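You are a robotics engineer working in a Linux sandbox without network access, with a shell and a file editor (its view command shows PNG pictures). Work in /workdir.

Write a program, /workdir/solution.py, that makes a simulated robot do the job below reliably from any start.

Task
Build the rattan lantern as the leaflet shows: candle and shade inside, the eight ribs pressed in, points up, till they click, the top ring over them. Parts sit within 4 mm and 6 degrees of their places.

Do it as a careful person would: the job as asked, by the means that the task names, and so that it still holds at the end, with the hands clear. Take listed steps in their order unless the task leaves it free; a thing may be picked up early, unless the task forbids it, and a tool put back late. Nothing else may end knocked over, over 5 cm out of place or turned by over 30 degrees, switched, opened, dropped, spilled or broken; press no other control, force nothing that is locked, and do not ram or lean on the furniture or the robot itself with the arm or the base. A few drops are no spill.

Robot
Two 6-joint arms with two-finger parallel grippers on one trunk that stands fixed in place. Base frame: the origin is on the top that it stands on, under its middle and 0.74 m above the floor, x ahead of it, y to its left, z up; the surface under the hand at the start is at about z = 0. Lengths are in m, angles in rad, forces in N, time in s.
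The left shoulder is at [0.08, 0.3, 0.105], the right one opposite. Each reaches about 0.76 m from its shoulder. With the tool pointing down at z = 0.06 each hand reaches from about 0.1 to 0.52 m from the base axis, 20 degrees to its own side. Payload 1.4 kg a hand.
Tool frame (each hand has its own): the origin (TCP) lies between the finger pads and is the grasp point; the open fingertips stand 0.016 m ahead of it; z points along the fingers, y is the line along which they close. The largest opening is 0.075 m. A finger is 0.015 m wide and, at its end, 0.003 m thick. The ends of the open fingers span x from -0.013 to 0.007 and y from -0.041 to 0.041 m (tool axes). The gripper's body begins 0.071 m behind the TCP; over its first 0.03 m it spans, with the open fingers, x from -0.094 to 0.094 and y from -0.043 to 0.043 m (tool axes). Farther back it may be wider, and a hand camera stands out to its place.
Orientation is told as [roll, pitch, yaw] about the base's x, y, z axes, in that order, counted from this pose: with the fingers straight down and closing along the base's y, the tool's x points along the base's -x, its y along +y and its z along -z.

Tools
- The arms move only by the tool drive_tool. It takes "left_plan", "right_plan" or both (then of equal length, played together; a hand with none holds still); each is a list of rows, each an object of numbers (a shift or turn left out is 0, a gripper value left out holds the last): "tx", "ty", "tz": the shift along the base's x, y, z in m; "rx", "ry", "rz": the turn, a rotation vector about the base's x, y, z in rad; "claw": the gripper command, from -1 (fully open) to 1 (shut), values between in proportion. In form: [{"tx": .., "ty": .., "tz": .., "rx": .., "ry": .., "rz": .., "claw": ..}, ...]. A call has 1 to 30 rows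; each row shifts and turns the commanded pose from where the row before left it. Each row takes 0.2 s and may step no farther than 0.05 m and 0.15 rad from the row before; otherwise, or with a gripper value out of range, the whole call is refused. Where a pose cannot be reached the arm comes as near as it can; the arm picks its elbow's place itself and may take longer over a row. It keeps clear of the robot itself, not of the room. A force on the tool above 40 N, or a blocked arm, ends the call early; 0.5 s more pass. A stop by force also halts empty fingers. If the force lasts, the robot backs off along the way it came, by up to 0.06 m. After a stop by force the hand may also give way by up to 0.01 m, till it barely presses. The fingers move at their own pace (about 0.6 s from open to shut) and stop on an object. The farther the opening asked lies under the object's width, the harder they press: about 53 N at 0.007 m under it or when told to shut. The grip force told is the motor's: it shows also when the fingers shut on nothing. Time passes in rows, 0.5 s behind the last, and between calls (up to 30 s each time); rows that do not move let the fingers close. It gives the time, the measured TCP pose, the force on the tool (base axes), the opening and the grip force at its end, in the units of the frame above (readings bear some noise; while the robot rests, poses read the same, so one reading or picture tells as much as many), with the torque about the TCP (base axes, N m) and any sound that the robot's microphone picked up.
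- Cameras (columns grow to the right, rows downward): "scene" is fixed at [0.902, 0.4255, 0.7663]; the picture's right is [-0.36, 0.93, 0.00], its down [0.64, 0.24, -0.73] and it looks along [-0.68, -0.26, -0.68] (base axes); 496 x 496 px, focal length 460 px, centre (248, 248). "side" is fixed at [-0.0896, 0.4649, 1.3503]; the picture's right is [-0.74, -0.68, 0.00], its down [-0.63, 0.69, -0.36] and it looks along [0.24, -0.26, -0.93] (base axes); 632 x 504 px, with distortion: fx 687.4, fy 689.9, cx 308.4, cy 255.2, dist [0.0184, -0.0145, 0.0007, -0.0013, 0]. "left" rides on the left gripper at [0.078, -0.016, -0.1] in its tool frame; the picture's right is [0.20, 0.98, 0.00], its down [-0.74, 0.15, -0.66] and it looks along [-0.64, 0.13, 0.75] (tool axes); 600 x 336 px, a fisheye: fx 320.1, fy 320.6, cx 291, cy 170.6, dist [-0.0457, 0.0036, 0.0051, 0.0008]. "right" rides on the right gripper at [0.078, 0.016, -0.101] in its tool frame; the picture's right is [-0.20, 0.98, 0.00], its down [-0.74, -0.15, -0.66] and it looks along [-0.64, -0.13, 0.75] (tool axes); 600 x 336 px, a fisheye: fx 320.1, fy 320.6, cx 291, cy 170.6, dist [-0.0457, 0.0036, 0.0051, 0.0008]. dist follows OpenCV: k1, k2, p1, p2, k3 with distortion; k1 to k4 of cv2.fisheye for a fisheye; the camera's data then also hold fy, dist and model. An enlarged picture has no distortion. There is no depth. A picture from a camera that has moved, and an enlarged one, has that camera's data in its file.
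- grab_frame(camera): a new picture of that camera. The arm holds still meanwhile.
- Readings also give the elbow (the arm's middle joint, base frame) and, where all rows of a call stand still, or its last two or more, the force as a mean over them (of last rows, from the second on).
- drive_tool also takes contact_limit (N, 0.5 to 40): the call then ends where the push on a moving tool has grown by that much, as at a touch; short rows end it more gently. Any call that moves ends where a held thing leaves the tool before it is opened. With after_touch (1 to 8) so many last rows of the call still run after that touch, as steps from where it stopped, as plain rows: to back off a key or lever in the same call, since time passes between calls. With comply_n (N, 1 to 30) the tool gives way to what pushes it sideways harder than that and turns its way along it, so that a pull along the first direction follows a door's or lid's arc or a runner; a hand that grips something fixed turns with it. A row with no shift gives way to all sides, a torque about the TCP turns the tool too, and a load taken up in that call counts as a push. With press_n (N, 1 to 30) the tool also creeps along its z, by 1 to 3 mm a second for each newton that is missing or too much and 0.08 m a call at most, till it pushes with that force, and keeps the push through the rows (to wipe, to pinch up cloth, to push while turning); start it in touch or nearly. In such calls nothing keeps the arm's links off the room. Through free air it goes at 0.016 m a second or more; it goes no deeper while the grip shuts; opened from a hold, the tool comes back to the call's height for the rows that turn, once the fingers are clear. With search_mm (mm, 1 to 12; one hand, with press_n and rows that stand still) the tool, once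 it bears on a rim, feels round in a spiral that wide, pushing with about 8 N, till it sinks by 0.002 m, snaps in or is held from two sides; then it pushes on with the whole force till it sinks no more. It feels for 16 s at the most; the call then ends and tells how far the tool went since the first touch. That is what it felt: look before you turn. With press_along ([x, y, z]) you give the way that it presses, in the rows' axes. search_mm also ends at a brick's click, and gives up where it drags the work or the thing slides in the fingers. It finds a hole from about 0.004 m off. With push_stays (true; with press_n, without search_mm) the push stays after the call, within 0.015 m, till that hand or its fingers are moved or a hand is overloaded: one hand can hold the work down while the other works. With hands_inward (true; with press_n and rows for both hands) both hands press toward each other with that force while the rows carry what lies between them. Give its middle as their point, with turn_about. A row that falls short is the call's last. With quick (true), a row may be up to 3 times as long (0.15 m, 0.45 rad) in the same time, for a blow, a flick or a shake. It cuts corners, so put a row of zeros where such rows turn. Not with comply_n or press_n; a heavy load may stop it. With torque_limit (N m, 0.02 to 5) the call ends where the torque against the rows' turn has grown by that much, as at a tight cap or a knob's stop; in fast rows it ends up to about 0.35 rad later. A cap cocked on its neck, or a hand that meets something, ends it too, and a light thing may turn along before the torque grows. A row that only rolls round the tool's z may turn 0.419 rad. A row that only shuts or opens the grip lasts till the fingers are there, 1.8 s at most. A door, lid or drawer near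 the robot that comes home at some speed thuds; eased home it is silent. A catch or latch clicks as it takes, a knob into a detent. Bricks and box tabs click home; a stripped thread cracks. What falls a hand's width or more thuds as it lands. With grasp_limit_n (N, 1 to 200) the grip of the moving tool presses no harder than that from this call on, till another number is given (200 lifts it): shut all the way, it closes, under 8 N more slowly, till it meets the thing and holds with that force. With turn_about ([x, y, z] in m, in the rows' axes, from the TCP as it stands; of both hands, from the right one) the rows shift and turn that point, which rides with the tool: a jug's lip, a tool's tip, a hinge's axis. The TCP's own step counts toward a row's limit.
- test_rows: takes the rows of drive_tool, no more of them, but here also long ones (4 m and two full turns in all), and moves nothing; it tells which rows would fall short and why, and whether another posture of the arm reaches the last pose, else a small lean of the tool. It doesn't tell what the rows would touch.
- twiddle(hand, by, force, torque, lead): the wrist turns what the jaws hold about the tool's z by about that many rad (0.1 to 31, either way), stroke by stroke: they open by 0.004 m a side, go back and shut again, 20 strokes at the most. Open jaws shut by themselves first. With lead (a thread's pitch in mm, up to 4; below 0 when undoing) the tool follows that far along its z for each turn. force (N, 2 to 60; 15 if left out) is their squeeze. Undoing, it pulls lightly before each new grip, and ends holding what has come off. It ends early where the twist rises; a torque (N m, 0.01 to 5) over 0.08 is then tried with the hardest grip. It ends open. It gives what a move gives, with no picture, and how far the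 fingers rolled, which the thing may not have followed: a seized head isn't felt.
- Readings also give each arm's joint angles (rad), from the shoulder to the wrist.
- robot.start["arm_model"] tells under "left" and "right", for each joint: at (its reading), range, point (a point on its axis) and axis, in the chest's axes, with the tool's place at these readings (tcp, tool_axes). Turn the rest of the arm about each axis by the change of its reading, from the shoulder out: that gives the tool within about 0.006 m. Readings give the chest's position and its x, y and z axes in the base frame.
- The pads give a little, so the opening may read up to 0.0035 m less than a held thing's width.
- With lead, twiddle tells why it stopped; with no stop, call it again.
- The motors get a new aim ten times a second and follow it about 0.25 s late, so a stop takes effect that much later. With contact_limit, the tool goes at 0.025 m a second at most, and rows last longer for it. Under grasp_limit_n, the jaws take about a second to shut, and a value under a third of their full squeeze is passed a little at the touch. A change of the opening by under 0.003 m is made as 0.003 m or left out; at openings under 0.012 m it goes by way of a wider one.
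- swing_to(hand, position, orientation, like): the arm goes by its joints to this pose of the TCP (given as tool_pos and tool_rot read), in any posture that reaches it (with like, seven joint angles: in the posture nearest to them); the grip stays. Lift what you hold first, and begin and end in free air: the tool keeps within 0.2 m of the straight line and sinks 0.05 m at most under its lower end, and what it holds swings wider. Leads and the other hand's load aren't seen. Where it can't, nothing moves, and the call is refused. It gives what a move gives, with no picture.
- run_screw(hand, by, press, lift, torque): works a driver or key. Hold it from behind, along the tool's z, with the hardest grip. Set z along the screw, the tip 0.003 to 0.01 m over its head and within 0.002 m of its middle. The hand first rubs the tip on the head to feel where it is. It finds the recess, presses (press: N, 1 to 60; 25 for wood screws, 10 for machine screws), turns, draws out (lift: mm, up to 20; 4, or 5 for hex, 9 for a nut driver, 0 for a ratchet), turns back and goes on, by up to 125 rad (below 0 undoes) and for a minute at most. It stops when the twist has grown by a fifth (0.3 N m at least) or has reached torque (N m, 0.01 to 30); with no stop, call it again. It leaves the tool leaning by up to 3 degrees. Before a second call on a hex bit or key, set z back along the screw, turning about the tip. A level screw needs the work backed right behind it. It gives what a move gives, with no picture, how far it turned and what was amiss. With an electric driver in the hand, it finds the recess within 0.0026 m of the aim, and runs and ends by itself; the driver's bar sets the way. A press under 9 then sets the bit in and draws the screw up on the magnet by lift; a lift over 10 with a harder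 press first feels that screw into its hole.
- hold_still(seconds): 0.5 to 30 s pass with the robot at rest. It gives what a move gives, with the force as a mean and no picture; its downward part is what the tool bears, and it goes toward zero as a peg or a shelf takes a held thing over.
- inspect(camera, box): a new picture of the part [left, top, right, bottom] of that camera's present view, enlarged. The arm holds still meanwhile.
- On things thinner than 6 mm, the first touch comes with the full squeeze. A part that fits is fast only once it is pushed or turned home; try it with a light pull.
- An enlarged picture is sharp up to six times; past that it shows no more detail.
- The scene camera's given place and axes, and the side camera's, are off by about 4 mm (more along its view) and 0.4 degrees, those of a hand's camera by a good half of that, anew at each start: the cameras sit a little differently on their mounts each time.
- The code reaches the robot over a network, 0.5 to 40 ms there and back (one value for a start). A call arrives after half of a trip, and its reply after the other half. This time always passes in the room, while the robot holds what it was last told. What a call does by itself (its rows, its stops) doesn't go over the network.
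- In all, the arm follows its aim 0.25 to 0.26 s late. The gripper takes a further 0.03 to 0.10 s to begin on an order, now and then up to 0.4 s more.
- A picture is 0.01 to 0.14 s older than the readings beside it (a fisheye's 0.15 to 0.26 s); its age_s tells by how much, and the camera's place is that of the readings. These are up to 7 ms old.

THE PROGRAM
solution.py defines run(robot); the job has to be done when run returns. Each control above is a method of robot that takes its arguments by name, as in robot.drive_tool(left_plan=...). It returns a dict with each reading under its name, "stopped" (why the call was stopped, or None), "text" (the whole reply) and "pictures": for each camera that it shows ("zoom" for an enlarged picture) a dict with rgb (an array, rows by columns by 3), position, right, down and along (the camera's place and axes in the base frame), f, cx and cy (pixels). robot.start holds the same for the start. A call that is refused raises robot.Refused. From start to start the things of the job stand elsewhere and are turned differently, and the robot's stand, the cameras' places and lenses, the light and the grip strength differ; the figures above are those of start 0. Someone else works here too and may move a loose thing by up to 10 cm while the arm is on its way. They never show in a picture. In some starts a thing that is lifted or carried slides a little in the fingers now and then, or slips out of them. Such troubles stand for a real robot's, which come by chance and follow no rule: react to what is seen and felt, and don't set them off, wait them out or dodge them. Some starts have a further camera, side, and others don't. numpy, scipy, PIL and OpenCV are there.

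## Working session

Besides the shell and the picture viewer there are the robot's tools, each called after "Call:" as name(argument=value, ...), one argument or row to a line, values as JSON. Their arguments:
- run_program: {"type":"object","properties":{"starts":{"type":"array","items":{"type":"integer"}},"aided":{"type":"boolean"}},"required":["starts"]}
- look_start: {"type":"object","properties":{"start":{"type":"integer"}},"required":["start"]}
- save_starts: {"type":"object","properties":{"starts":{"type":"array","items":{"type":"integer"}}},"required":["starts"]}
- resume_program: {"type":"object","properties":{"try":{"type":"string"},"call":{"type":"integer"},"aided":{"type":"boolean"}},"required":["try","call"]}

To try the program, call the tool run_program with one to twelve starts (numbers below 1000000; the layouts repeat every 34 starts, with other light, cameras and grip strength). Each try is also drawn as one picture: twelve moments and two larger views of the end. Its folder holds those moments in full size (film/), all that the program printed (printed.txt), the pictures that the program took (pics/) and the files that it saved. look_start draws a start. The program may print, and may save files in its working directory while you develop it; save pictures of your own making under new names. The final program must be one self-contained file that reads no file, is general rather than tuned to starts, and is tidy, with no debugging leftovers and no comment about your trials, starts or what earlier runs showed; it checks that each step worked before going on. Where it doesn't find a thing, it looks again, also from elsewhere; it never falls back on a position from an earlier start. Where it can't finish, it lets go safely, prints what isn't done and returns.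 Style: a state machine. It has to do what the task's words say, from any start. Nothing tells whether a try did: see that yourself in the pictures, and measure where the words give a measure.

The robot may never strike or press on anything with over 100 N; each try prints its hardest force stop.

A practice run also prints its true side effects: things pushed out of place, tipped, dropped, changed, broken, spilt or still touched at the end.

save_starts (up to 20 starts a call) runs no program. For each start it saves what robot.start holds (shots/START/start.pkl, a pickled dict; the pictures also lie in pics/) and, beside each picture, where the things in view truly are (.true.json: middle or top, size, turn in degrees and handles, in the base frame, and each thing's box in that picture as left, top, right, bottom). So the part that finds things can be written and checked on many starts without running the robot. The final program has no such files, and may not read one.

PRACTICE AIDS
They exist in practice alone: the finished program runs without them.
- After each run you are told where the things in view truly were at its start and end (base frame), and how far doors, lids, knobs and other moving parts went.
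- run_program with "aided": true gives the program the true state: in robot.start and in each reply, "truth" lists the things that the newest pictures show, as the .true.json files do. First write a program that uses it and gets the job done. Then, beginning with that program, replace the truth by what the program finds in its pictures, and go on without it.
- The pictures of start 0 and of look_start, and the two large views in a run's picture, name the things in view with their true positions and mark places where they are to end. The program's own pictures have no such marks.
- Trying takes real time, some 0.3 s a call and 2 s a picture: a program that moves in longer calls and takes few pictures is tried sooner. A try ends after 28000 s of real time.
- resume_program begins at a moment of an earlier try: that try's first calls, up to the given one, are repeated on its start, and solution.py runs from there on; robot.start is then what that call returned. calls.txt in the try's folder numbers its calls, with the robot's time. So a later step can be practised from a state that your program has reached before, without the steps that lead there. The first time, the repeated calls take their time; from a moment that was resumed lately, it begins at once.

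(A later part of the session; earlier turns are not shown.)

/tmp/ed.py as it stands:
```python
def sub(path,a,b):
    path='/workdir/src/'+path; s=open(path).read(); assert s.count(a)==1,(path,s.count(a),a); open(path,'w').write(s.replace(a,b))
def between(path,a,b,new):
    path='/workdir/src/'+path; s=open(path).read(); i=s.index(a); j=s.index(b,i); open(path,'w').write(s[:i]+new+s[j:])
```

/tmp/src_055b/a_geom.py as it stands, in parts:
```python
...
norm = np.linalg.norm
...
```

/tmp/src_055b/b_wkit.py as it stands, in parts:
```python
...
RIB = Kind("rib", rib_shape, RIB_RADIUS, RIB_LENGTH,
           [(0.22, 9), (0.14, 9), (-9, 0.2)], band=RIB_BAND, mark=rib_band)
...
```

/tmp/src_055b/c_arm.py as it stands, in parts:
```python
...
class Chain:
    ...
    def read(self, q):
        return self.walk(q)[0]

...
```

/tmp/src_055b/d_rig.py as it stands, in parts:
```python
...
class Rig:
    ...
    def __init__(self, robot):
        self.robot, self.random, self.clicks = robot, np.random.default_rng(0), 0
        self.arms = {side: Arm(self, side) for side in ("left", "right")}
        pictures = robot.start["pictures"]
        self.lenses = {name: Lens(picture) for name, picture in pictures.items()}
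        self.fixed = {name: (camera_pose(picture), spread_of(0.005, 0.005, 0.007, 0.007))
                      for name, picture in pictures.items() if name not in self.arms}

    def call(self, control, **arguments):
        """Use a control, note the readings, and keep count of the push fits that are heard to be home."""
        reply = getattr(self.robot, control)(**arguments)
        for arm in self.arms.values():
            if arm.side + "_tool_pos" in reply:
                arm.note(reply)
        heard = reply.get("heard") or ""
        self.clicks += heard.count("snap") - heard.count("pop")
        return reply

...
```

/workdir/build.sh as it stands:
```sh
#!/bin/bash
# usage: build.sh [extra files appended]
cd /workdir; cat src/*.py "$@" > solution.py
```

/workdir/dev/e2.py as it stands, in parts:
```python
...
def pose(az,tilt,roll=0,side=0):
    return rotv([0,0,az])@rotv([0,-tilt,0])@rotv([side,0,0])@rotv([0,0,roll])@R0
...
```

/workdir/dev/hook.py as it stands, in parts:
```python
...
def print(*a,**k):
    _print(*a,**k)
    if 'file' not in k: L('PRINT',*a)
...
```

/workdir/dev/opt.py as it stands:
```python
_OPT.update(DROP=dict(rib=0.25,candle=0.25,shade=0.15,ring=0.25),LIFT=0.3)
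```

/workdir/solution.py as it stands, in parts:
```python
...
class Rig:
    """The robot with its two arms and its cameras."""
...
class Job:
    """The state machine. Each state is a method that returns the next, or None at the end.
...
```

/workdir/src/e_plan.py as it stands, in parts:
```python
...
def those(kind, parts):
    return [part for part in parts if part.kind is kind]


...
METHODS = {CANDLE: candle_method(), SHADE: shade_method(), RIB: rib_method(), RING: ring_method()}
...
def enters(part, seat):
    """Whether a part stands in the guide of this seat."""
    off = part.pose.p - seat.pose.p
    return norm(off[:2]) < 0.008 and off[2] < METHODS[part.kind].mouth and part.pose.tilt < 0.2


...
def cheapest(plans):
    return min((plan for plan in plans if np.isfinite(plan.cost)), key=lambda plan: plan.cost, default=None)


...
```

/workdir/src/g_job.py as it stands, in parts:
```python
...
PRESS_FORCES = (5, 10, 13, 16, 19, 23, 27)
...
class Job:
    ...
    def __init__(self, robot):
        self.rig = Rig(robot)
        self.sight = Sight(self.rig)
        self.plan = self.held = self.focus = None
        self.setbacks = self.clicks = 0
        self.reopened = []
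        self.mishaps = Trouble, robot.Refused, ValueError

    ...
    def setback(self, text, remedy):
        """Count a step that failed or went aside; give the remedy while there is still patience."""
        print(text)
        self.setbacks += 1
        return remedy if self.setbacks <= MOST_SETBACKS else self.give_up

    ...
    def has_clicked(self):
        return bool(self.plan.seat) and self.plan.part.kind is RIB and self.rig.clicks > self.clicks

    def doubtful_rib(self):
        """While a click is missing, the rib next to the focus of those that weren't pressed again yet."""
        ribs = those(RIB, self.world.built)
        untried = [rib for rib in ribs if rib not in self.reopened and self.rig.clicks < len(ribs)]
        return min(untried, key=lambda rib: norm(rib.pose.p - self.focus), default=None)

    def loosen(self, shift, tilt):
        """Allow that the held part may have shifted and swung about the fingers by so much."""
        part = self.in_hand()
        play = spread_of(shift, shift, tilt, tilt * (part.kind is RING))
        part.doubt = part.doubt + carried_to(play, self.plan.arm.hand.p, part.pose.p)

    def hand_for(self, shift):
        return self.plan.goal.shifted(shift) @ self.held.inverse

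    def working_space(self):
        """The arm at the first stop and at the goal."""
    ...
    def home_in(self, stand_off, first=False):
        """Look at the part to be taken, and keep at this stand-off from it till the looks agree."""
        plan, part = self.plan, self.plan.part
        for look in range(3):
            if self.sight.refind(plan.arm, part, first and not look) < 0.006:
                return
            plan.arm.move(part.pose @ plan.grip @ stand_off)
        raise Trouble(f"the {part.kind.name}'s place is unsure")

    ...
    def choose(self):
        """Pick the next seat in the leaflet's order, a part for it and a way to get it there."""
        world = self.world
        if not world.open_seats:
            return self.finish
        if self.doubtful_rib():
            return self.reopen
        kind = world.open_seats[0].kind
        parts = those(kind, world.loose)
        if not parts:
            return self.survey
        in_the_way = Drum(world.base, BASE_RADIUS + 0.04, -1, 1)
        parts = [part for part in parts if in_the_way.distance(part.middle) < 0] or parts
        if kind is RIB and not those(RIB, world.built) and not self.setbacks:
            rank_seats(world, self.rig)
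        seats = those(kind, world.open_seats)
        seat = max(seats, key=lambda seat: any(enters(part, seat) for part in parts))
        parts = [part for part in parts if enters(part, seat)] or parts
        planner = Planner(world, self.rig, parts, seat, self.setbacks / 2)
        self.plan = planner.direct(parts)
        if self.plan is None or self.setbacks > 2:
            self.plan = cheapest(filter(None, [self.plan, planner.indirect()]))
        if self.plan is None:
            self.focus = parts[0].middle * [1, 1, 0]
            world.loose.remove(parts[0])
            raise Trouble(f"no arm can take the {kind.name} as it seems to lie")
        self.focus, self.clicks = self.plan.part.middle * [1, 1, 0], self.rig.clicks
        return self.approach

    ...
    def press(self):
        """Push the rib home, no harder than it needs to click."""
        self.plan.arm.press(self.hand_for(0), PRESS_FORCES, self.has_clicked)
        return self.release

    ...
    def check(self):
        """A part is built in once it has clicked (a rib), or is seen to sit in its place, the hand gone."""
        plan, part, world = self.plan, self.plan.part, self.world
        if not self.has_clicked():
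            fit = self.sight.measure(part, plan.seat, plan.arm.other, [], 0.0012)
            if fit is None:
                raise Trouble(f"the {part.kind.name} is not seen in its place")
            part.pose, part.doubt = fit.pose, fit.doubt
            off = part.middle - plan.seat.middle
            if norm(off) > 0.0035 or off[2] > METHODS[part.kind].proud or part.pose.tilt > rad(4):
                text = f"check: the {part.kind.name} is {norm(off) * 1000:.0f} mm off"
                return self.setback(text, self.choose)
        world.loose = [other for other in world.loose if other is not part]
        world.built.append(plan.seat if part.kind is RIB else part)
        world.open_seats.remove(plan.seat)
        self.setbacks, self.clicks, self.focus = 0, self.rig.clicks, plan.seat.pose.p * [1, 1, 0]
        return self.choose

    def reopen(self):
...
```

```bash
cd /workdir && sed -n 945,1145p runs/058_start73/log.txt | cut -c1-190
```

```text
[1271 c961]    mv r err [2.9, 1.0, 0.5] lag [5.4, 13.2, -12.4, 6.9, 5.4, 7.5] F [0.2, -1.0, 1.3] 
[1272 c963]    mv r err [2.8, 1.2, 2.2] lag [5.4, 13.2, -12.4, 6.9, 5.4, 7.5] F [0.2, 0.1, 2.3] 
[1272 c965]    mv r err [3.3, 0.9, 3.5] lag [5.4, 13.2, -12.4, 6.9, 5.4, 7.5] F [-1.5, -0.4, 5.0] 
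[1273 c967]    mv r err [4.5, 1.2, 5.2] lag [5.4, 13.2, -12.4, 6.9, 5.4, 7.5] F [-3.1, 0.6, 6.1] 
[1273 c969]    mv r err [4.9, 1.0, 6.9] lag [5.4, 13.2, -12.4, 6.9, 5.4, 7.5] F [-2.5, -0.2, 5.9] 
[1273 c969]   edge err [4.9, 1.0, 4.6] 16.7
[1276 c972]    mv r err [0.7, -1.5, -1.4] lag [5.3, 16.1, -22.9, 13.5, -0.3, 10.4] F [0.3, 0.3, -0.6] 
[1276 c972] STATE carry rib right w10.8
[1279 c974]    tr r True to [317.0, 57.3, 184.8] err [3.4, -3.6, -1.7]
[1285 c976]    tr l True to [169.3, 105.5, 110.6] err [-0.9, -1.3, 4.5]
[1285 c976] STATE align rib right w10.8
[1286 c977]    f357 shape 0.89 sc150/169 eye 1.7 3.3
[1286 c978]    f358 shape 0.39 ri11/13 eye 2.5 6.2
[1287 c979]    f359 shape 0.85 le86/102 eye 3.4 8.4
[1288 c979]    f360 rib 0.83 sc52/61 le53/65 at [318.6, 66.7, 52.3] d [-1.5, -2.0, -0.8] tilt [-0.9, 1.1] sd [0.5, 0.4, 0.7, 5.6]
[1288 c979]   miss rtz [-1.5, -5.4, -2.4] turn 1.5
[1289 c981]    mv r err [2.6, -3.8, -2.2] lag [7.3, 2.9, -8.6, 3.1, 2.3, 6.5] F [0.1, -0.2, 1.4] 
[1290 c982]    f361 shape 0.90 ri27/29 eye 2.2 7.5
[1291 c983]    f362 shape 0.90 le68/76 eye 3.3 5.6
[1292 c983]    f363 rib 0.87 ri29/29 le52/64 at [320.9, 90.3, 31.5] d [1.6, -0.7, -0.8] tilt [0.3, -0.3] sd [0.3, 0.2, 0.4, 4.0]
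[1292 c983]   miss rtz [-1.7, -4.7, -2.2] turn 0.5
[1293 c985]    mv r err [0.3, -1.3, 0.4] lag [9.4, 3.0, -5.9, -3.4, 3.8, 7.8] F [0.8, 0.3, 0.5] 
[1294 c986]    f364 shape 0.90 sc152/169 eye 1.7 3.5
[1295 c987]    f365 shape 0.34 ri10/23 eye 3.0 14.7
[1296 c988]    f366 shape 0.86 le59/69 eye 3.5 6.4
[1296 c988]    f367 rib 0.86 sc8/9 le55/64 at [315.9, 93.4, 34.6] d [-0.3, 0.1, -0.3] tilt [0.3, 0.1] sd [0.4, 0.3, 0.5, 3.8]
[1296 c988]   miss rtz [-1.5, -0.8, 0.4] turn 0.3
[1297 c990]    mv r err [-1.3, -0.1, -1.1] lag [8.7, 4.5, -11.0, -0.2, 5.8, 8.4] F [0.7, 1.3, -0.2] 
[1298 c991]    f368 shape 0.77 ri23/27 eye 2.4 9.3
[1298 c992]    f369 shape 0.87 le59/69 eye 3.7 6.9
[1299 c992]    f370 rib 0.88 ri15/16 le53/61 at [315.6, 95.1, 33.1] d [0.8, 0.1, -0.4] tilt [0.1, -0.1] sd [0.4, 0.2, 0.3, 3.6]
[1299 c992]   miss rtz [-0.8, 1.3, -1.0] turn 0.3
[1299 c992] STATE insert rib right w10.8
[1299 c994]    mv r err [0.1, 0.0, 0.1] lag [9.6, 4.3, -11.1, 0.5, 8.5, 9.1] F [-0.2, 0.2, -0.4] 
[1300 c996]    mv r err [0.4, 0.8, -1.6] lag [9.6, 4.3, -11.1, 0.5, 8.5, 9.1] F [1.1, 0.4, 1.4]  part rtz [0.9, -0.0, 3.4]
[1300 c996] STATE press rib right w10.8
[1307 c1012]    mv r err [-0.3, 2.2, 12.4] lag [9.6, 4.3, -11.1, 0.5, 8.5, 9.1] F [-3.4, -12.7, 13.3]  part rtz [5.0, 4.8, -3.9]
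[1307 c1012] STATE release rib right w10.5
[1308 c1015]    mv r err [-0.3, 0.1, -1.1] lag [8.0, 8.3, -20.5, 10.3, 5.1, 8.8] F [-0.6, -1.3, 0.2] 
[1310 c1018]    tr r True to [250.4, -410.1, 280.0] err [2.5, -4.3, -2.1]
[1310 c1018] STATE check rib right w3.2
[1311 c1019]    f371 shape 0.82 le55/68 eye 3.7 4.0
[1311 c1019]    f372 rib 0.94 le44/47 at [316.6, 95.0, 16.7] d [0.2, 0.0, -0.8] tilt [0.5, 0.0] sd [1.2, 0.5, 1.2, 8.1]
[1314 c1021]    tr l True to [377.0, 26.3, 172.2] err [-2.7, -2.9, 1.2]
[1315 c1022]    f373 shape 0.82 le108/132 eye 3.2 8.3
[1315 c1022]    f374 rib 0.91 le42/47 le55/60 at [316.5, 95.0, 17.2] d [0.1, -0.0, -0.3] tilt [-0.1, 0.3] sd [0.2, 0.2, 0.3, 5.1]
[1315 c1022] STATE choose 
[1315 c1022] STATE reopen rib right w3.2
[1315 c1022] PRINT A rib's click is missing.
[1315 c1022] STATE choose 
[1316 c1022]   plan c7.6 left part [316.3, 95.0, 17.5] lean 66 lift 0.12 goal [-0.1, -57.0, 8.5] seat True q [31.0, -32.0, 144.0, 3.0, 72.0, -8.0]
[1316 c1022] STATE approach rib left w3.0
[1317 c1024]    tr l True to [339.9, 38.1, 200.6] err [-0.4, -2.2, 1.6]
[1318 c1025]    f375 rib 0.89 le58/65 at [317.5, 97.3, 17.2] d [1.2, 2.3, -0.3] tilt [0.0, 0.4] sd [0.5, 0.6, 1.2, 9.4]
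[1318 c1025]    f376 rib 0.94 le61/65 at [317.7, 97.7, 16.4] d [1.4, 2.7, -1.1] tilt [0.3, 0.8] sd [0.5, 0.6, 1.3, 10.4]
[1318 c1025]   refind True 3.1
[1321 c1028]    tr l True to [271.6, 153.3, 183.3] err [-0.7, -1.8, 3.0]
[1321 c1029]    f377 rib 0.00 le0/0 at [317.5, 97.3, 17.2] d [0.0, 0.0, 0.0] tilt [0.0, 0.4] sd [2.1, 2.2, 2.4, 12.3]
[1322 c1029]    f378 rib 0.00 le0/0 at [317.5, 97.3, 17.2] d [0.0, 0.0, 0.0] tilt [0.0, 0.4] sd [8.3, 8.3, 2.4, 31.4]
[1322 c1029]   refind False 0.0
[1322 c1029] STATE grasp rib left w32.1
[1322 c1031]    mv l err [-2.5, 0.5, 2.4] lag [-2.6, 7.4, 5.3, -14.3, 1.1, 10.1] F [0.4, 0.5, 0.6] 
[1323 c1032]    f379 rib 0.00 le0/0 at [317.5, 97.3, 17.2] d [0.0, 0.0, 0.0] tilt [0.0, 0.4] sd [2.1, 2.2, 2.4, 12.3]
[1323 c1032]    f380 rib 0.00 le0/0 at [317.5, 97.3, 17.2] d [0.0, 0.0, 0.0] tilt [0.0, 0.4] sd [8.3, 8.3, 2.4, 31.4]
[1323 c1032]   refind False 0.0
[1324 c1034]    mv l err [-1.5, -0.7, 1.2] lag [-2.6, 7.4, 5.3, -14.3, 1.1, 10.1] F [-0.8, 1.3, 0.1] 
[1324 c1035]    f381 rib 0.00 le0/0 at [317.5, 97.3, 17.2] d [0.0, 0.0, 0.0] tilt [0.0, 0.4] sd [2.1, 2.2, 2.4, 12.3]
[1324 c1035]    f382 rib 0.00 le0/0 at [317.5, 97.3, 17.2] d [0.0, 0.0, 0.0] tilt [0.0, 0.4] sd [8.3, 8.3, 2.4, 31.4]
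[1324 c1035]   refind False 0.0
[1325 c1036] STATE press rib left w10.5
[1332 c1052]    mv l err [1.0, -7.1, 13.7] lag [-2.6, 7.4, 5.3, -14.3, 1.1, 10.1] F [-4.9, 4.8, 6.6]  part rtz [12.2, -5.4, -1.1]
[1332 c1052] STATE release rib left w10.5
[1333 c1053]    !! left None None [0.0, -0.7, 0.1] _elbow: [-0.0411, 0.363, 0.3288]
left hand out of reach, approached as far as the arm can: row 1 (row 1: the arm can't take that pose from this posture; short by 0.0 m and 0.052 rad)
right_tool_pos: [0.2502, -0.4141, 0.2847]
right_tool_rot: [0.053, -0.714, -0.607]
right_force: [-0.6, 0.0, 0.2]
right_mean force: [0.22, 0.33, 0.24]
right_torque: [-0.03, 0.0, -0.03]
right_grip_width: 0.0032
right_grip_force: 0.0
right_joint angles: [-0.565, -0.478, 0.0, 1.625, 1.278, 1.546, 0.031]
right_elbow: [-0.0259, -0.2461, 0.3401]
left joints allow a turn about the tool's z of: [1.92, -2.269]
chest position: [-0.0001, -0.0001, 0.105]
chest axes: [[1.0, 0.0, 0.0], [0.0, 1.0, 0.0], [0.0, 0.0, 1.0]]
[1333 c1053] PRINT release: the left arm fell short
[1333 c1053] STATE recover rib left w27.5
[1334 c1056]    mv l err [-0.3, 4.7, -13.7] lag [12.5, 21.9, -40.0, 19.7, 16.4, 10.7] F [-0.1, 0.6, -1.3] 
[1335 c1059]    tr l True to [250.4, 409.9, 280.0] err [-1.3, 5.8, -11.0]
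[1336 c1061]    tr r True to [250.4, -410.1, 280.0] err [3.9, -2.0, -1.9]
[1336 c1061] STATE survey rib left w3.0
[1337 c1063]    tr l True to [353.4, 258.0, 343.5] err [-1.1, -0.2, -2.1]
[1339 c1066]    tr l True to [362.2, 356.2, 256.3] err [-1.0, 0.3, -0.3]
[1341 c1069]    tr l True to [213.1, -17.4, 266.1] err [-1.6, -1.1, 0.3]
[1343 c1072]    tr l True to [252.7, 529.7, 280.0] err [-3.5, 0.2, -2.6]
[1345 c1074]    tr r True to [151.6, 40.2, 267.8] err [5.0, -2.2, -1.3]
[1347 c1077]    tr r True to [250.4, -410.1, 280.0] err [4.7, -0.6, -1.3]
[1350 c1080]    f383 shape 0.68 le88/134 ri92/146 si94/108 le105/142 le71/133 at [315.2, 150.7, 9.2] d [-1.2, -1.3, 0.2] tilt [0.0, 0.0] sd [0.7, 0.7, 0.5, 3.1]
[1350 c1080]   base now [316.4, 152.0, 9.0]
[1352 c1080]    f384 ring 0.68 si118/185 le81/122 le75/110 ri73/97 le17/25 at [391.5, 348.1, 8.8] d [-1.2, 0.5, -1.0] tilt [0.5, 0.2] sd [1.0, 0.7, 0.6, 3.9]
[1353 c1080]    f385 rib 0.84 sc75/84 ri73/86 le61/68 le14/29 at [379.9, -148.3, 39.5] d [-0.8, 0.9, 0.9] tilt [55.6, 0.4] sd [1.1, 1.2, 1.7, 76.6]
[1354 c1080]    f386 rib 0.76 le30/42 ri34/44 sc26/29 le19/28 si10/14 at [316.8, 96.8, 16.0] d [-0.4, 0.3, -1.5] tilt [-0.1, -0.5] sd [1.1, 1.1, 0.9, 5.4]
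[1354 c1080] STATE choose 
[1356 c1080]   plan c7.4 right part [317.2, 96.5, 17.5] lean 55 lift 0.12 goal [-0.1, -57.0, 8.5] seat True q [47.0, 11.0, 99.0, 24.0, 56.0, -28.0]
[1356 c1080] STATE approach rib right w3.2
[1360 c1082]    tr r True to [243.6, 67.4, 145.6] err [2.4, -2.1, -1.6]
[1360 c1083]    f387 rib 0.94 ri68/73 at [317.9, 92.2, 14.8] d [0.7, -4.3, -2.7] tilt [-0.3, 0.2] sd [0.6, 0.4, 1.1, 1.7]
[1361 c1083]    f388 rib 0.94 ri68/73 at [317.9, 92.2, 15.0] d [0.7, -4.4, -2.5] tilt [-0.4, 0.2] sd [0.6, 0.4, 1.1, 1.8]
[1361 c1083]   refind True 5.4
[1363 c1086]    tr r True to [317.1, 20.5, 194.1] err [3.6, -3.0, -2.1]
[1364 c1087]    f389 rib 0.73 ri22/23 at [319.4, 92.5, 18.2] d [1.6, 0.3, 3.4] tilt [0.2, 0.2] sd [0.6, 2.1, 0.4, 8.1]
[1364 c1087]    f390 rib 0.73 ri22/23 at [319.6, 96.4, 17.8] d [1.8, 4.1, 3.0] tilt [0.3, 0.2] sd [1.0, 7.5, 0.7, 29.5]
[1364 c1087]   refind False 4.0
[1364 c1087] STATE grasp rib right w32.1
[1365 c1089]    mv r err [2.7, -4.0, -0.9] lag [8.3, 3.4, -6.0, 0.2, 3.9, 11.5] F [-1.0, -1.8, -0.1] 
[1366 c1090]    f391 rib 0.63 ri19/22 at [317.7, 92.7, 16.7] d [-1.7, 0.2, -1.4] tilt [0.2, 0.2] sd [0.6, 2.9, 0.4, 11.4]
[1366 c1090]    f392 rib 0.63 ri19/22 at [317.5, 92.3, 16.7] d [-1.9, -0.1, -1.4] tilt [0.2, 0.2] sd [1.0, 7.9, 0.4, 30.8]
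[1366 c1090]   refind False 2.3
[1366 c1092]    mv r err [1.4, 1.1, -1.3] lag [8.3, 3.4, -6.0, 0.2, 3.9, 11.5] F [-0.5, -1.2, -0.6] 
[1367 c1093]    f393 rib 0.93 ri28/28 at [316.0, 93.0, 17.9] d [-1.7, 0.3, 1.1] tilt [0.2, 0.2] sd [0.6, 3.1, 0.6, 13.6]
[1367 c1093]    f394 rib 0.97 ri29/30 at [316.2, 94.2, 18.1] d [-1.5, 1.5, 1.4] tilt [0.2, 0.4] sd [0.9, 5.5, 0.7, 30.6]
[1367 c1093]   refind False 2.1
[1368 c1094] STATE press rib right w10.5
[1373 c1108]    mv r err [-0.3, 3.6, 12.1] lag [8.3, 3.4, -6.0, 0.2, 3.9, 11.5] F [-1.2, -7.3, 8.8]  part rtz [7.5, 5.2, -1.9]
[1373 c1108] STATE release rib right w10.5
[1374 c1111]    mv r err [-0.2, 0.0, -0.3] lag [8.6, 5.0, -10.2, 5.2, 4.9, 7.6] F [-1.5, -0.8, -0.7] 
[1376 c1114]    tr r True to [250.4, -410.1, 280.0] err [4.9, -2.7, -3.0]
[1376 c1114] STATE check rib right w3.2
[1376 c1114]    f395 rib 0.00  at [318.0, 93.2, 17.5] d [0.0, 0.0, 0.0] tilt [0.3, 0.2] sd [2.0, 2.0, 2.0, 20.0]
[1376 c1114]    f396 rib 0.00  at [318.0, 93.2, 17.5] d [0.0, 0.0, 0.0] tilt [0.3, 0.2] sd [8.9, 8.9, 7.2, 89.4]
[1379 c1116]    tr l True to [253.8, -27.0, 172.8] err [-0.4, 0.6, -3.8]
[1379 c1117]    f397 shape 0.87 le103/118 eye 15.1 76.7
[1380 c1117]    f398 rib 0.86 le32/37 at [317.0, 94.8, 16.6] d [-1.0, 1.6, -0.9] tilt [0.2, 0.2] sd [1.3, 0.7, 1.4, 9.8]
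[1381 c1119]    tr l True to [372.4, 8.2, 213.6] err [-0.9, 0.1, -1.5]
[1382 c1120]    f399 shape 0.80 le110/139 eye 19.4 79.7
[1383 c1120]    f400 rib 0.82 le32/36 le51/66 at [316.3, 94.5, 17.4] d [-1.6, 1.3, -0.1] tilt [0.0, 0.2] sd [0.2, 0.3, 0.4, 3.8]
[1383 c1120] STATE choose 
[1383 c1120] STATE reopen rib right w3.2
[1383 c1120] PRINT A rib's click is missing.
[1383 c1120] STATE choose 
[1384 c1120]   plan c7.4 left part [356.6, 111.6, 17.5] lean 45 lift 0.12 goal [40.3, -40.4, 8.5] seat True q [30.0, -13.0, 119.0, 30.0, 83.0, -7.0]
[1384 c1120] STATE approach rib left w3.0
[1387 c1122]    tr l True to [355.8, 13.2, 170.4] err [-2.2, 0.2, -2.1]
[1388 c1123]    f401 rib 0.78 le56/72 at [361.4, 117.2, 16.1] d [4.8, 5.6, -1.4] tilt [0.1, 0.2] sd [0.6, 0.6, 1.1, 9.4]
[1388 c1123]    f402 rib 0.74 le55/74 at [363.4, 118.3, 15.0] d [6.7, 6.6, -2.5] tilt [0.1, 0.5] sd [0.6, 0.6, 1.2, 11.0]
[1388 c1123]   refind True 7.8
[1389 c1126]    tr l True to [318.9, 154.0, 205.1] err [-0.0, -0.5, -1.4]
[1390 c1127]    f403 rib 0.67 le20/24 at [361.0, 116.6, 18.0] d [-0.4, -0.6, 1.9] tilt [-0.1, 0.0] sd [1.6, 1.3, 0.6, 6.7]
[1390 c1127]    f404 rib 0.70 le21/24 at [360.8, 116.5, 18.0] d [-0.6, -0.7, 1.9] tilt [-0.0, 0.1] sd [3.7, 2.7, 0.8, 18.0]
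[1390 c1127]   refind False 2.2
[1390 c1127] STATE grasp rib left w32.1
[1391 c1129]    mv l err [-2.5, 0.7, -0.8] lag [-4.4, 5.9, -5.2, -2.1, -6.1, 0.2] F [0.5, 0.5, 0.2] 
[1392 c1130]    f405 rib 0.70 le21/23 at [361.2, 114.6, 15.1] d [0.2, -2.0, -2.9] tilt [0.0, 0.0] sd [1.9, 1.5, 0.5, 8.5]
[1392 c1130]    f406 rib 0.67 le20/23 at [361.7, 113.9, 14.9] d [0.7, -2.7, -3.1] tilt [0.1, 0.1] sd [3.7, 2.8, 0.6, 18.8]
[1392 c1130]   refind False 3.5
[1393 c1132]    mv l err [1.0, 0.2, -1.6] lag [-4.4, 5.9, -5.2, -2.1, -6.1, 0.2] F [-0.2, 0.9, -0.2] 
[1394 c1133]    f407 rib 0.67 le20/23 at [362.6, 113.0, 16.2] d [1.4, -1.7, 1.1] tilt [0.1, -0.0] sd [2.0, 1.6, 0.4, 9.6]
[1394 c1133]    f408 rib 0.67 le20/23 at [363.3, 112.6, 16.2] d [2.0, -2.0, 1.1] tilt [0.1, -0.1] sd [3.8, 2.7, 0.4, 18.8]
[1394 c1133]   refind False 2.6
[1394 c1134] STATE press rib left w10.5
[1402 c1150]    mv l err [9.9, -6.2, 11.4] lag [-4.4, 5.9, -5.2, -2.1, -6.1, 0.2] F [-3.2, 1.3, 7.5]  part rtz [21.3, -1.3, -2.7]
[1402 c1150] STATE release rib left w10.5
[1403 c1153]    mv l err [2.0, 0.8, -0.1] lag [-1.3, 3.3, -4.0, 0.1, -6.4, 0.8] F [-0.9, -0.4, -0.8] 
[1404 c1156]    tr l True to [250.4, 409.9, 280.0] err [-1.9, -0.0, -4.5]
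[1404 c1156] STATE check rib left w3.2
[1404 c1156]    f409 rib 0.00  at [362.6, 112.7, 17.5] d [0.0, 0.0, 0.0] tilt [0.2, 0.0] sd [2.0, 2.0, 2.0, 20.0]
[1404 c1156]    f410 rib 0.00  at [362.6, 112.7, 17.5] d [0.0, 0.0, 0.0] tilt [0.2, 0.0] sd [8.9, 8.9, 7.2, 89.4]
[1406 c1158]    tr r True to [384.8, 50.5, 173.7] err [4.2, -3.0, -1.7]
[1407 c1159]    f411 shape 0.71 ri113/159 eye 20.9 84.2
[1407 c1159]    f412 rib 0.79 ri32/41 at [357.2, 111.7, 17.0] d [-5.4, -1.0, -0.5] tilt [-0.2, 0.3] sd [0.4, 1.2, 1.4, 16.2]
[1408 c1161]    tr r True to [359.7, 92.2, 214.4] err [3.6, -2.7, -1.9]
[1409 c1162]    f413 shape 0.75 ri103/138 eye 14.0 82.0
[1409 c1162]    f414 rib 0.88 ri36/41 ri52/59 at [357.1, 111.6, 16.7] d [-5.6, -1.1, -0.8] tilt [-0.1, 0.7] sd [0.2, 0.6, 0.6, 11.1]
[1409 c1162] STATE choose 
[1409 c1162] STATE reopen rib left w3.2
[1409 c1162] PRINT A rib's click is missing.
[1409 c1162] STATE choose 
[1410 c1162]   plan c7.5 left part [373.4, 151.9, 17.5] lean 38 lift 0.12 goal [57.0, -0.1, 8.5] seat True q [31.0, -6.0, 109.0, 44.0, 109.0, 26.0]
[1410 c1162] STATE approach rib left w3.2
[1412 c1164]    tr r True to [319.7, -450.1, 280.0] err [3.3, -1.0, -1.6]
[1414 c1166]    tr l True to [439.9, 212.2, 172.0] err [-2.2, 1.2, -1.7]
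[1415 c1167]    f415 rib 0.86 le63/74 at [377.3, 152.5, 14.5] d [3.9, 0.6, -3.0] tilt [-0.1, -0.3] sd [0.4, 0.6, 1.0, 10.4]
[1415 c1167]    f416 rib 0.86 le64/74 at [377.4, 152.6, 14.4] d [4.0, 0.6, -3.1] tilt [-0.1, -0.4] sd [0.4, 0.6, 1.0, 11.1]
[1415 c1167]   refind True 4.8
[1417 c1170]    tr l True to [327.8, 151.6, 209.5] err [-1.0, -0.4, -2.1]
[1417 c1171]    f417 rib 0.83 le25/26 at [377.7, 155.7, 18.2] d [0.4, 3.1, 3.7] tilt [-0.1, 0.2] sd [1.7, 0.8, 0.7, 5.5]
[1418 c1171]    f418 rib 0.83 le25/26 at [378.9, 156.1, 17.7] d [1.5, 3.5, 3.2] tilt [-0.0, 0.1] sd [4.3, 1.0, 1.0, 6.9]
[1418 c1171]   refind False 5.2
[1418 c1171] STATE grasp rib left w32.1
[1418 c1173]    mv l err [-2.3, 1.5, -4.1] lag [0.0, 8.1, -18.1, 9.1, -0.9, -4.0] F [0.6, 0.2, 1.2] 
[1419 c1174]    f419 rib 0.80 le24/24 at [378.9, 157.6, 15.0] d [1.2, 1.9, -3.2] tilt [-0.1, 0.1] sd [2.2, 0.9, 0.6, 6.4]
[1419 c1174]    f420 rib 0.73 le22/24 at [380.1, 158.1, 14.9] d [2.4, 2.5, -3.3] tilt [-0.3, -0.1] sd [4.5, 1.2, 0.8, 8.8]
[1419 c1174]   refind False 3.9
[1420 c1176]    mv l err [0.7, 0.6, -1.4] lag [0.0, 8.1, -18.1, 9.1, -0.9, -4.0] F [-0.4, 0.3, -0.2] 
[1421 c1177]    f421 rib 0.77 le23/24 at [380.3, 157.9, 15.4] d [1.4, 0.3, 0.4] tilt [0.0, -0.1] sd [2.4, 0.9, 0.4, 6.5]
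[1421 c1177]    f422 rib 0.73 le22/24 at [381.7, 158.2, 15.2] d [2.8, 0.6, 0.2] tilt [0.2, -0.2] sd [4.4, 1.2, 0.4, 8.5]
[1421 c1177]   refind False 1.7
[1423 c1180]    mv l err [-2.2, 0.7, -4.3] lag [-2.0, 7.0, -25.2, 4.1, -3.0, -5.0] F [-1.7, 1.8, -6.7] 
[1423 c1180] STATE carry rib left w10.5
[1425 c1182]    tr l True to [391.4, 151.8, 189.6] err [-5.0, 2.7, -7.1]
```

```bash
cd /workdir && rm -rf /tmp/src_058 && cp -r src /tmp/src_058 && cat > /tmp/e1.py <<'EOF'
exec(open('/tmp/ed.py').read())
sub('d_rig.py','''        self.robot, self.random, self.clicks = robot, np.random.default_rng(0), 0
''','''        self.robot, self.random = robot, np.random.default_rng(0)
        self.clicks = self.pops = 0
''')
sub('d_rig.py','''        self.clicks += heard.count("snap") - heard.count("pop")
''','''        self.pops += heard.count("pop")
        self.clicks += heard.count("snap") - heard.count("pop")
''')
sub('g_job.py','''        self.reopened = []
''','''        self.unheard, self.reopened = [], []
''')
between('g_job.py','    def doubtful_rib(self):','    def loosen(','''    def doubtful_rib(self):
        """While a click is missing, the rib next to the focus that may lack it and wasn't pressed again
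        yet: one that went in unheard, or any if one was heard to pop out."""
        ribs = those(RIB, self.world.built)
        untried = [rib for rib in ribs if rib not in self.reopened and self.rig.clicks < len(ribs)
                   and (self.rig.pops or rib in self.unheard)]
        return min(untried, key=lambda rib: norm(rib.pose.p - self.focus), default=None)

    def build_in(self, part, seat):
        world = self.world
        world.loose = [other for other in world.loose if other is not part]
        world.built.append(seat if part.kind is RIB else part)
        world.open_seats.remove(seat)
        self.setbacks, self.clicks, self.focus = 0, self.rig.clicks, seat.pose.p * [1, 1, 0]

''')
sub('g_job.py','''        if self.plan is None or self.setbacks > 2:
            self.plan = cheapest(''','''        if self.plan is None or self.setbacks > 2:
            if seat in self.reopened and enters(parts[0], seat):
                print("The rib is left as it stands; it may be fast, and a pull would lift the lantern.")
                self.build_in(parts[0], seat)
                return self.choose
            self.plan = cheapest(''')
sub('g_job.py','''        """Push the rib home, no harder than it needs to click."""
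        self.plan.arm.press(self.hand_for(0), PRESS_FORCES, self.has_clicked)
''','''        """Push the rib home, no harder than it needs to click; let go however that went."""
        with suppress(Trouble):
            self.plan.arm.press(self.hand_for(0), PRESS_FORCES, self.has_clicked)
''')
sub('g_job.py','''        plan, part, world = self.plan, self.plan.part, self.world
        if not self.has_clicked():
''','''        plan, part = self.plan, self.plan.part
        if not self.has_clicked():
''')
sub('g_job.py','''                return self.setback(text, self.choose)
        world.loose = [other for other in world.loose if other is not part]
        world.built.append(plan.seat if part.kind is RIB else part)
        world.open_seats.remove(plan.seat)
        self.setbacks, self.clicks, self.focus = 0, self.rig.clicks, plan.seat.pose.p * [1, 1, 0]
        return self.choose
''','''                return self.setback(text, self.choose)
            self.unheard.append(plan.seat)
        self.build_in(part, plan.seat)
        return self.choose
''')
sub('e_plan.py','norm(off[:2]) < 0.008 and off[2] < METHODS','norm(off[:2]) < 0.015 and off[2] < METHODS')
EOF
python /tmp/e1.py && diff -r /tmp/src_058 src; grep -n "HOLE_DEPTH\b.*=\|BASE_RADIUS.*=" src/*.py | head; cat dev/hook.py | head -80; grep -c . runs/058_start73/calls.txt; grep -n -i "snap\|pop" runs/058_start73/calls.txt | cut -c1-160 | head -20
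```

```text
diff -r /tmp/src_058/d_rig.py src/d_rig.py
318c318,319
<         self.robot, self.random, self.clicks = robot, np.random.default_rng(0), 0
---
>         self.robot, self.random = robot, np.random.default_rng(0)
>         self.clicks = self.pops = 0
331a333
>         self.pops += heard.count("pop")
diff -r /tmp/src_058/e_plan.py src/e_plan.py
277c277
<     return norm(off[:2]) < 0.008 and off[2] < METHODS[part.kind].mouth and part.pose.tilt < 0.2
---
>     return norm(off[:2]) < 0.015 and off[2] < METHODS[part.kind].mouth and part.pose.tilt < 0.2
diff -r /tmp/src_058/g_job.py src/g_job.py
21c21
<         self.reopened = []
---
>         self.unheard, self.reopened = [], []
68c68,69
<         """While a click is missing, the rib next to the focus of those that weren't pressed again yet."""
---
>         """While a click is missing, the rib next to the focus that may lack it and wasn't pressed again
>         yet: one that went in unheard, or any if one was heard to pop out."""
70c71,72
<         untried = [rib for rib in ribs if rib not in self.reopened and self.rig.clicks < len(ribs)]
---
>         untried = [rib for rib in ribs if rib not in self.reopened and self.rig.clicks < len(ribs)
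>                    and (self.rig.pops or rib in self.unheard)]
72a75,81
>     def build_in(self, part, seat):
>         world = self.world
>         world.loose = [other for other in world.loose if other is not part]
>         world.built.append(seat if part.kind is RIB else part)
>         world.open_seats.remove(seat)
>         self.setbacks, self.clicks, self.focus = 0, self.rig.clicks, seat.pose.p * [1, 1, 0]
> 
215a225,228
>             if seat in self.reopened and enters(parts[0], seat):
>                 print("The rib is left as it stands; it may be fast, and a pull would lift the lantern.")
>                 self.build_in(parts[0], seat)
>                 return self.choose
315,316c328,330
<         """Push the rib home, no harder than it needs to click."""
<         self.plan.arm.press(self.hand_for(0), PRESS_FORCES, self.has_clicked)
---
>         """Push the rib home, no harder than it needs to click; let go however that went."""
>         with suppress(Trouble):
>             self.plan.arm.press(self.hand_for(0), PRESS_FORCES, self.has_clicked)
327c341
<         plan, part, world = self.plan, self.plan.part, self.world
---
>         plan, part = self.plan, self.plan.part
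337,340c351,352
<         world.loose = [other for other in world.loose if other is not part]
<         world.built.append(plan.seat if part.kind is RIB else part)
<         world.open_seats.remove(plan.seat)
<         self.setbacks, self.clicks, self.focus = 0, self.rig.clicks, plan.seat.pose.p * [1, 1, 0]
---
>             self.unheard.append(plan.seat)
>         self.build_in(part, plan.seat)
src/b_wkit.py:5:BASE_RADIUS, BASE_HEIGHT, BASE_HOLE, HOLE_DEPTH = 0.074, 0.0215, 0.00625, 0.013
src/b_wkit.py:146:BASE = Kind("base", base_shape, BASE_RADIUS, BASE_HEIGHT, WOOD, spin=0.25)
src/e_plan.py:77:                  spins=36, width=0.012, opening=0.032, seat=BASE_HEIGHT - HOLE_DEPTH, mouth=HOLE_DEPTH,
src/e_plan.py:78:                  stops=((0.022, HOLE_DEPTH + 0.025), (0, HOLE_DEPTH + 0.004)), slack=0.001,
src/e_plan.py:79:                  stages=(HOLE_DEPTH + 0.0015, 0.005), proud=0.001)

# ================= dev hooks
import pickle,sys,types,time,os,traceback
_T0=time.time(); _LOG=open('log.txt','w'); _N=[0]; _TAG=['']; _OPT=dict(STOP=None,NOSIDE=False,RESUME=None,VIEWS=False)
exec(open('/workdir/dev/opt.py').read())
def L(*a): print(f'[{time.time()-_T0:4.0f} c{_N[0]}]',*a,file=_LOG,flush=True)
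def mm(x): return np.round(np.asarray(x)*1e3,1).tolist()
class Counting:
    def __init__(s,robot): s.r=robot; s.start=robot.start; s.Refused=robot.Refused
    def __getattr__(s,k):
        f=getattr(s.r,k)
        def g(**kw):
            _N[0]+=1; r=f(**kw)
            if k!='drive_tool' and r.get('heard'): L('   !! x',r.get('heard'),k)
            if k=='test_rows' and 'fall short' in r['text']: L('   !! t short',r['text'][:250])
            if k=='drive_tool':
                sd='left' if 'left_plan' in kw else 'right'; s.last=r
                if r.get('heard') or r['stopped'] or 'out of reach' in r['text']: L('   !!',sd,r.get('heard'),r['stopped'],r[sd+'_force'],r['text'][r['text'].find('_elbow'):][:900] if r['stopped'] or 'out of reach' in r['text'] else '')
            return r
        return g
def _mod():
    m=sys.modules.setdefault('<run_path>',types.ModuleType('<run_path>')); m.__dict__.update({k:v for k,v in globals().items() if isinstance(v,(type,types.FunctionType))})
class _P(pickle.Pickler):
    def persistent_id(s,o): return o.name if isinstance(o,Kind) else None
class _U(pickle.Unpickler):
    def persistent_load(s,n): return globals()[n.upper()]
def _keep(job,name):
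    _mod(); r=job.rig.robot; job.rig.robot=None
    _P(open(f'st_{_N[0]}_{name}.pkl','wb')).dump((job,_N[0],name)); job.rig.robot=r
_K=[0]
def _draw(fit,k):
    v=fit.views[k]; im=v.rgb.copy()
    for t in fit.traces():
        if t.index==k:
            for u in t.uv: cv2.circle(im,tuple(int(a) for a in np.round(u*8)),10,(0,255,255),-1,cv2.LINE_AA,3)
    cv2.putText(im,f'{v.name} {fit.seen[k]:.0f}/{fit.expected[k]}',(3,im.shape[0]-8),0,.7,(255,255,0),2)
    return im
_fi=Fit.__init__
def _fit(s,views,shape,pose,doubt,*a,**k):
    _fi(s,views,shape,pose,doubt,*a,**k); _K[0]+=1; nm=shape.__name__.replace('_shape','')
    if not doubt.any(): d=carried=views[0].pose.gap(s.poses()[1]); txt=f'eye {mm(norm(d[:3]))} {mm(norm(d[3:]))}'
    else: txt=f'at {mm(s.pose.p)} d {mm(s.pose.p-pose.p)} tilt {np.round(np.degrees(s.pose.z[:2]),1).tolist()} sd {mm(np.sqrt(s.doubt.diagonal()[:4]))}'
    L(f'   f{_K[0]} {nm} {s.support:.2f}',' '.join(f'{v.name[:2]}{int(a)}/{int(b)}' for v,a,b in zip(views,s.seen,s.expected) if b or len(views)<5),txt)
    if len(views)<=5:
        for k in range(len(views)): cv2.imwrite(f'f{_K[0]:03d}_{nm}_{k}.jpg',_draw(s,k)[...,::-1],[1,80])
Fit.__init__=_fit
def _wrap(cls,name,before=None,after=None):
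    f=getattr(cls,name)
    def g(s,*a,**k):
        if before: before(s,*a,**k)
        r=f(s,*a,**k)
        if after: after(s,r,*a,**k)
        return r
    g.__name__=name; setattr(cls,name,g)
class _Stop(BaseException): pass
def _state(name):
    def b(s):
        L('STATE',name,s.plan.part.kind.name+' '+s.plan.arm.side+f' w{mm(s.plan.arm.width)}' if s.plan and name!='choose' else '')
        if name in('choose','survey','carry','align','insert'): _keep(s,name)
        if _OPT['STOP'] and _OPT['STOP'](s,name): raise _Stop()
    return b
for _n in 'begin calibrate survey choose approach grasp carry align insert press release check reopen lay_aside recover finish give_up'.split(): _wrap(Job,_n,_state(_n))
_wrap(Job,'choose',None,lambda s,r: s.plan and r==s.approach and L(f'  plan c{s.plan.cost:.1f} {s.plan.arm.side} part {mm(s.plan.part.pose.p)} lean {180-np.degrees(s.plan.grip.tilt):.0f} lift {s.plan.lift} goal {mm(s.plan.goal.p-s.world.base.p)} seat {s.plan.seat is not None} q',np.degrees(s.plan.arm.linkage.inverse(s.plan.goal@s.plan.grip)[0]).round().tolist()))
def _rel(job,v): return mm(v@about(UP,bearing(job.plan.goal.p-job.plan.arm.foot)))
_wrap(Job,'miss',None,lambda s,r,stop,sure: L('  miss rtz',_rel(s,s.plan.part.pose.p-s.plan.goal.p-stop),'turn',round(np.degrees(r[1]),1)))
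_JOB=[None]
def _mv(s,r,*goals,**k):
    j=_JOB[0]; ex=f' part rtz {_rel(j,(s.hand@j.held).p-j.plan.goal.p)}' if j.held is not None and k.get('touching') else ''
    L(f'   mv {s.side[0]} err',mm(s.hand.p-goals[-1].p),'lag',mm(s.lag),'F',s.rig.robot.last[s.side+'_force'],ex)
_wrap(Arm,'move',None,_mv)
_wrap(Arm,'travel',None,lambda s,r,goal,*a,**k: L(f'   tr {s.side[0]} {r} to',mm(goal.p),'err',mm(s.hand.p-goal.p)))
_wrap(Volume,'candidates',None,lambda s,r,*a,**k: L('   cand',s.kind.name,[(round(float(m),2),np.round(p.p*1e3).astype(int).tolist(),round(np.degrees(p.tilt))) for m,p in r[:11 if s.kind is RIB else 4]]))
def _sv(s,views,parts):
    if _OPT['VIEWS'] and len(views)>2:
        import copy; _mod(); vs=[copy.copy(v) for v in views]
        for v in vs: v.log=None; v.__dict__.pop('clear',None)
        _P(open(f'views_{_N[0]}.pkl','wb')).dump((vs,s.world))
        if _OPT['VIEWS']=='stop': raise _Stop()
_wrap(Sight,'confirm',_sv)
_wrap(Sight,'refind',None,lambda s,r,arm,part,first=False: L('  refind',first,mm(r)))
1361
```

```bash
cd /workdir && cat > dev/skip.py <<'EOF'

# ===== skipped presses, muted clicks and a false pop
_R3=np.random.default_rng(int(time.time()*1e6)%2**32+os.getpid()); _FAKE=[_R3.random()<_OPT['FAKE']]
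_ins=Job.insert
def insert(s):
    nxt=_ins(s)
    if nxt==s.press and _R3.random()<_OPT['SKIP']: print('SKIP'); return s.release
    return nxt
Job.insert=insert
_ch=Job.choose
def choose(s):
    if _FAKE[0] and len(those(RIB,s.world.built))==8:
        _FAKE[0]=False; s.rig.clicks-=1; s.clicks-=1; s.rig.pops+=1; print('FAKE')
    return _ch(s)
Job.choose=choose
_rc=Rig.call
def _call(s,control,**k):
    c=s.clicks; r=_rc(s,control,**k)
    if s.clicks>c and _R3.random()<_OPT['MUTE']: s.clicks=c; print('MUTE')
    return r
Rig.call=_call
EOF
echo "_OPT.update(SKIP=0.15,FAKE=0.25,MUTE=0.25)" > dev/opt.py && ./build.sh dev/hook.py dev/skip.py && python -c "import ast;ast.parse(open('solution.py').read())"
```

```text
(no output)
```

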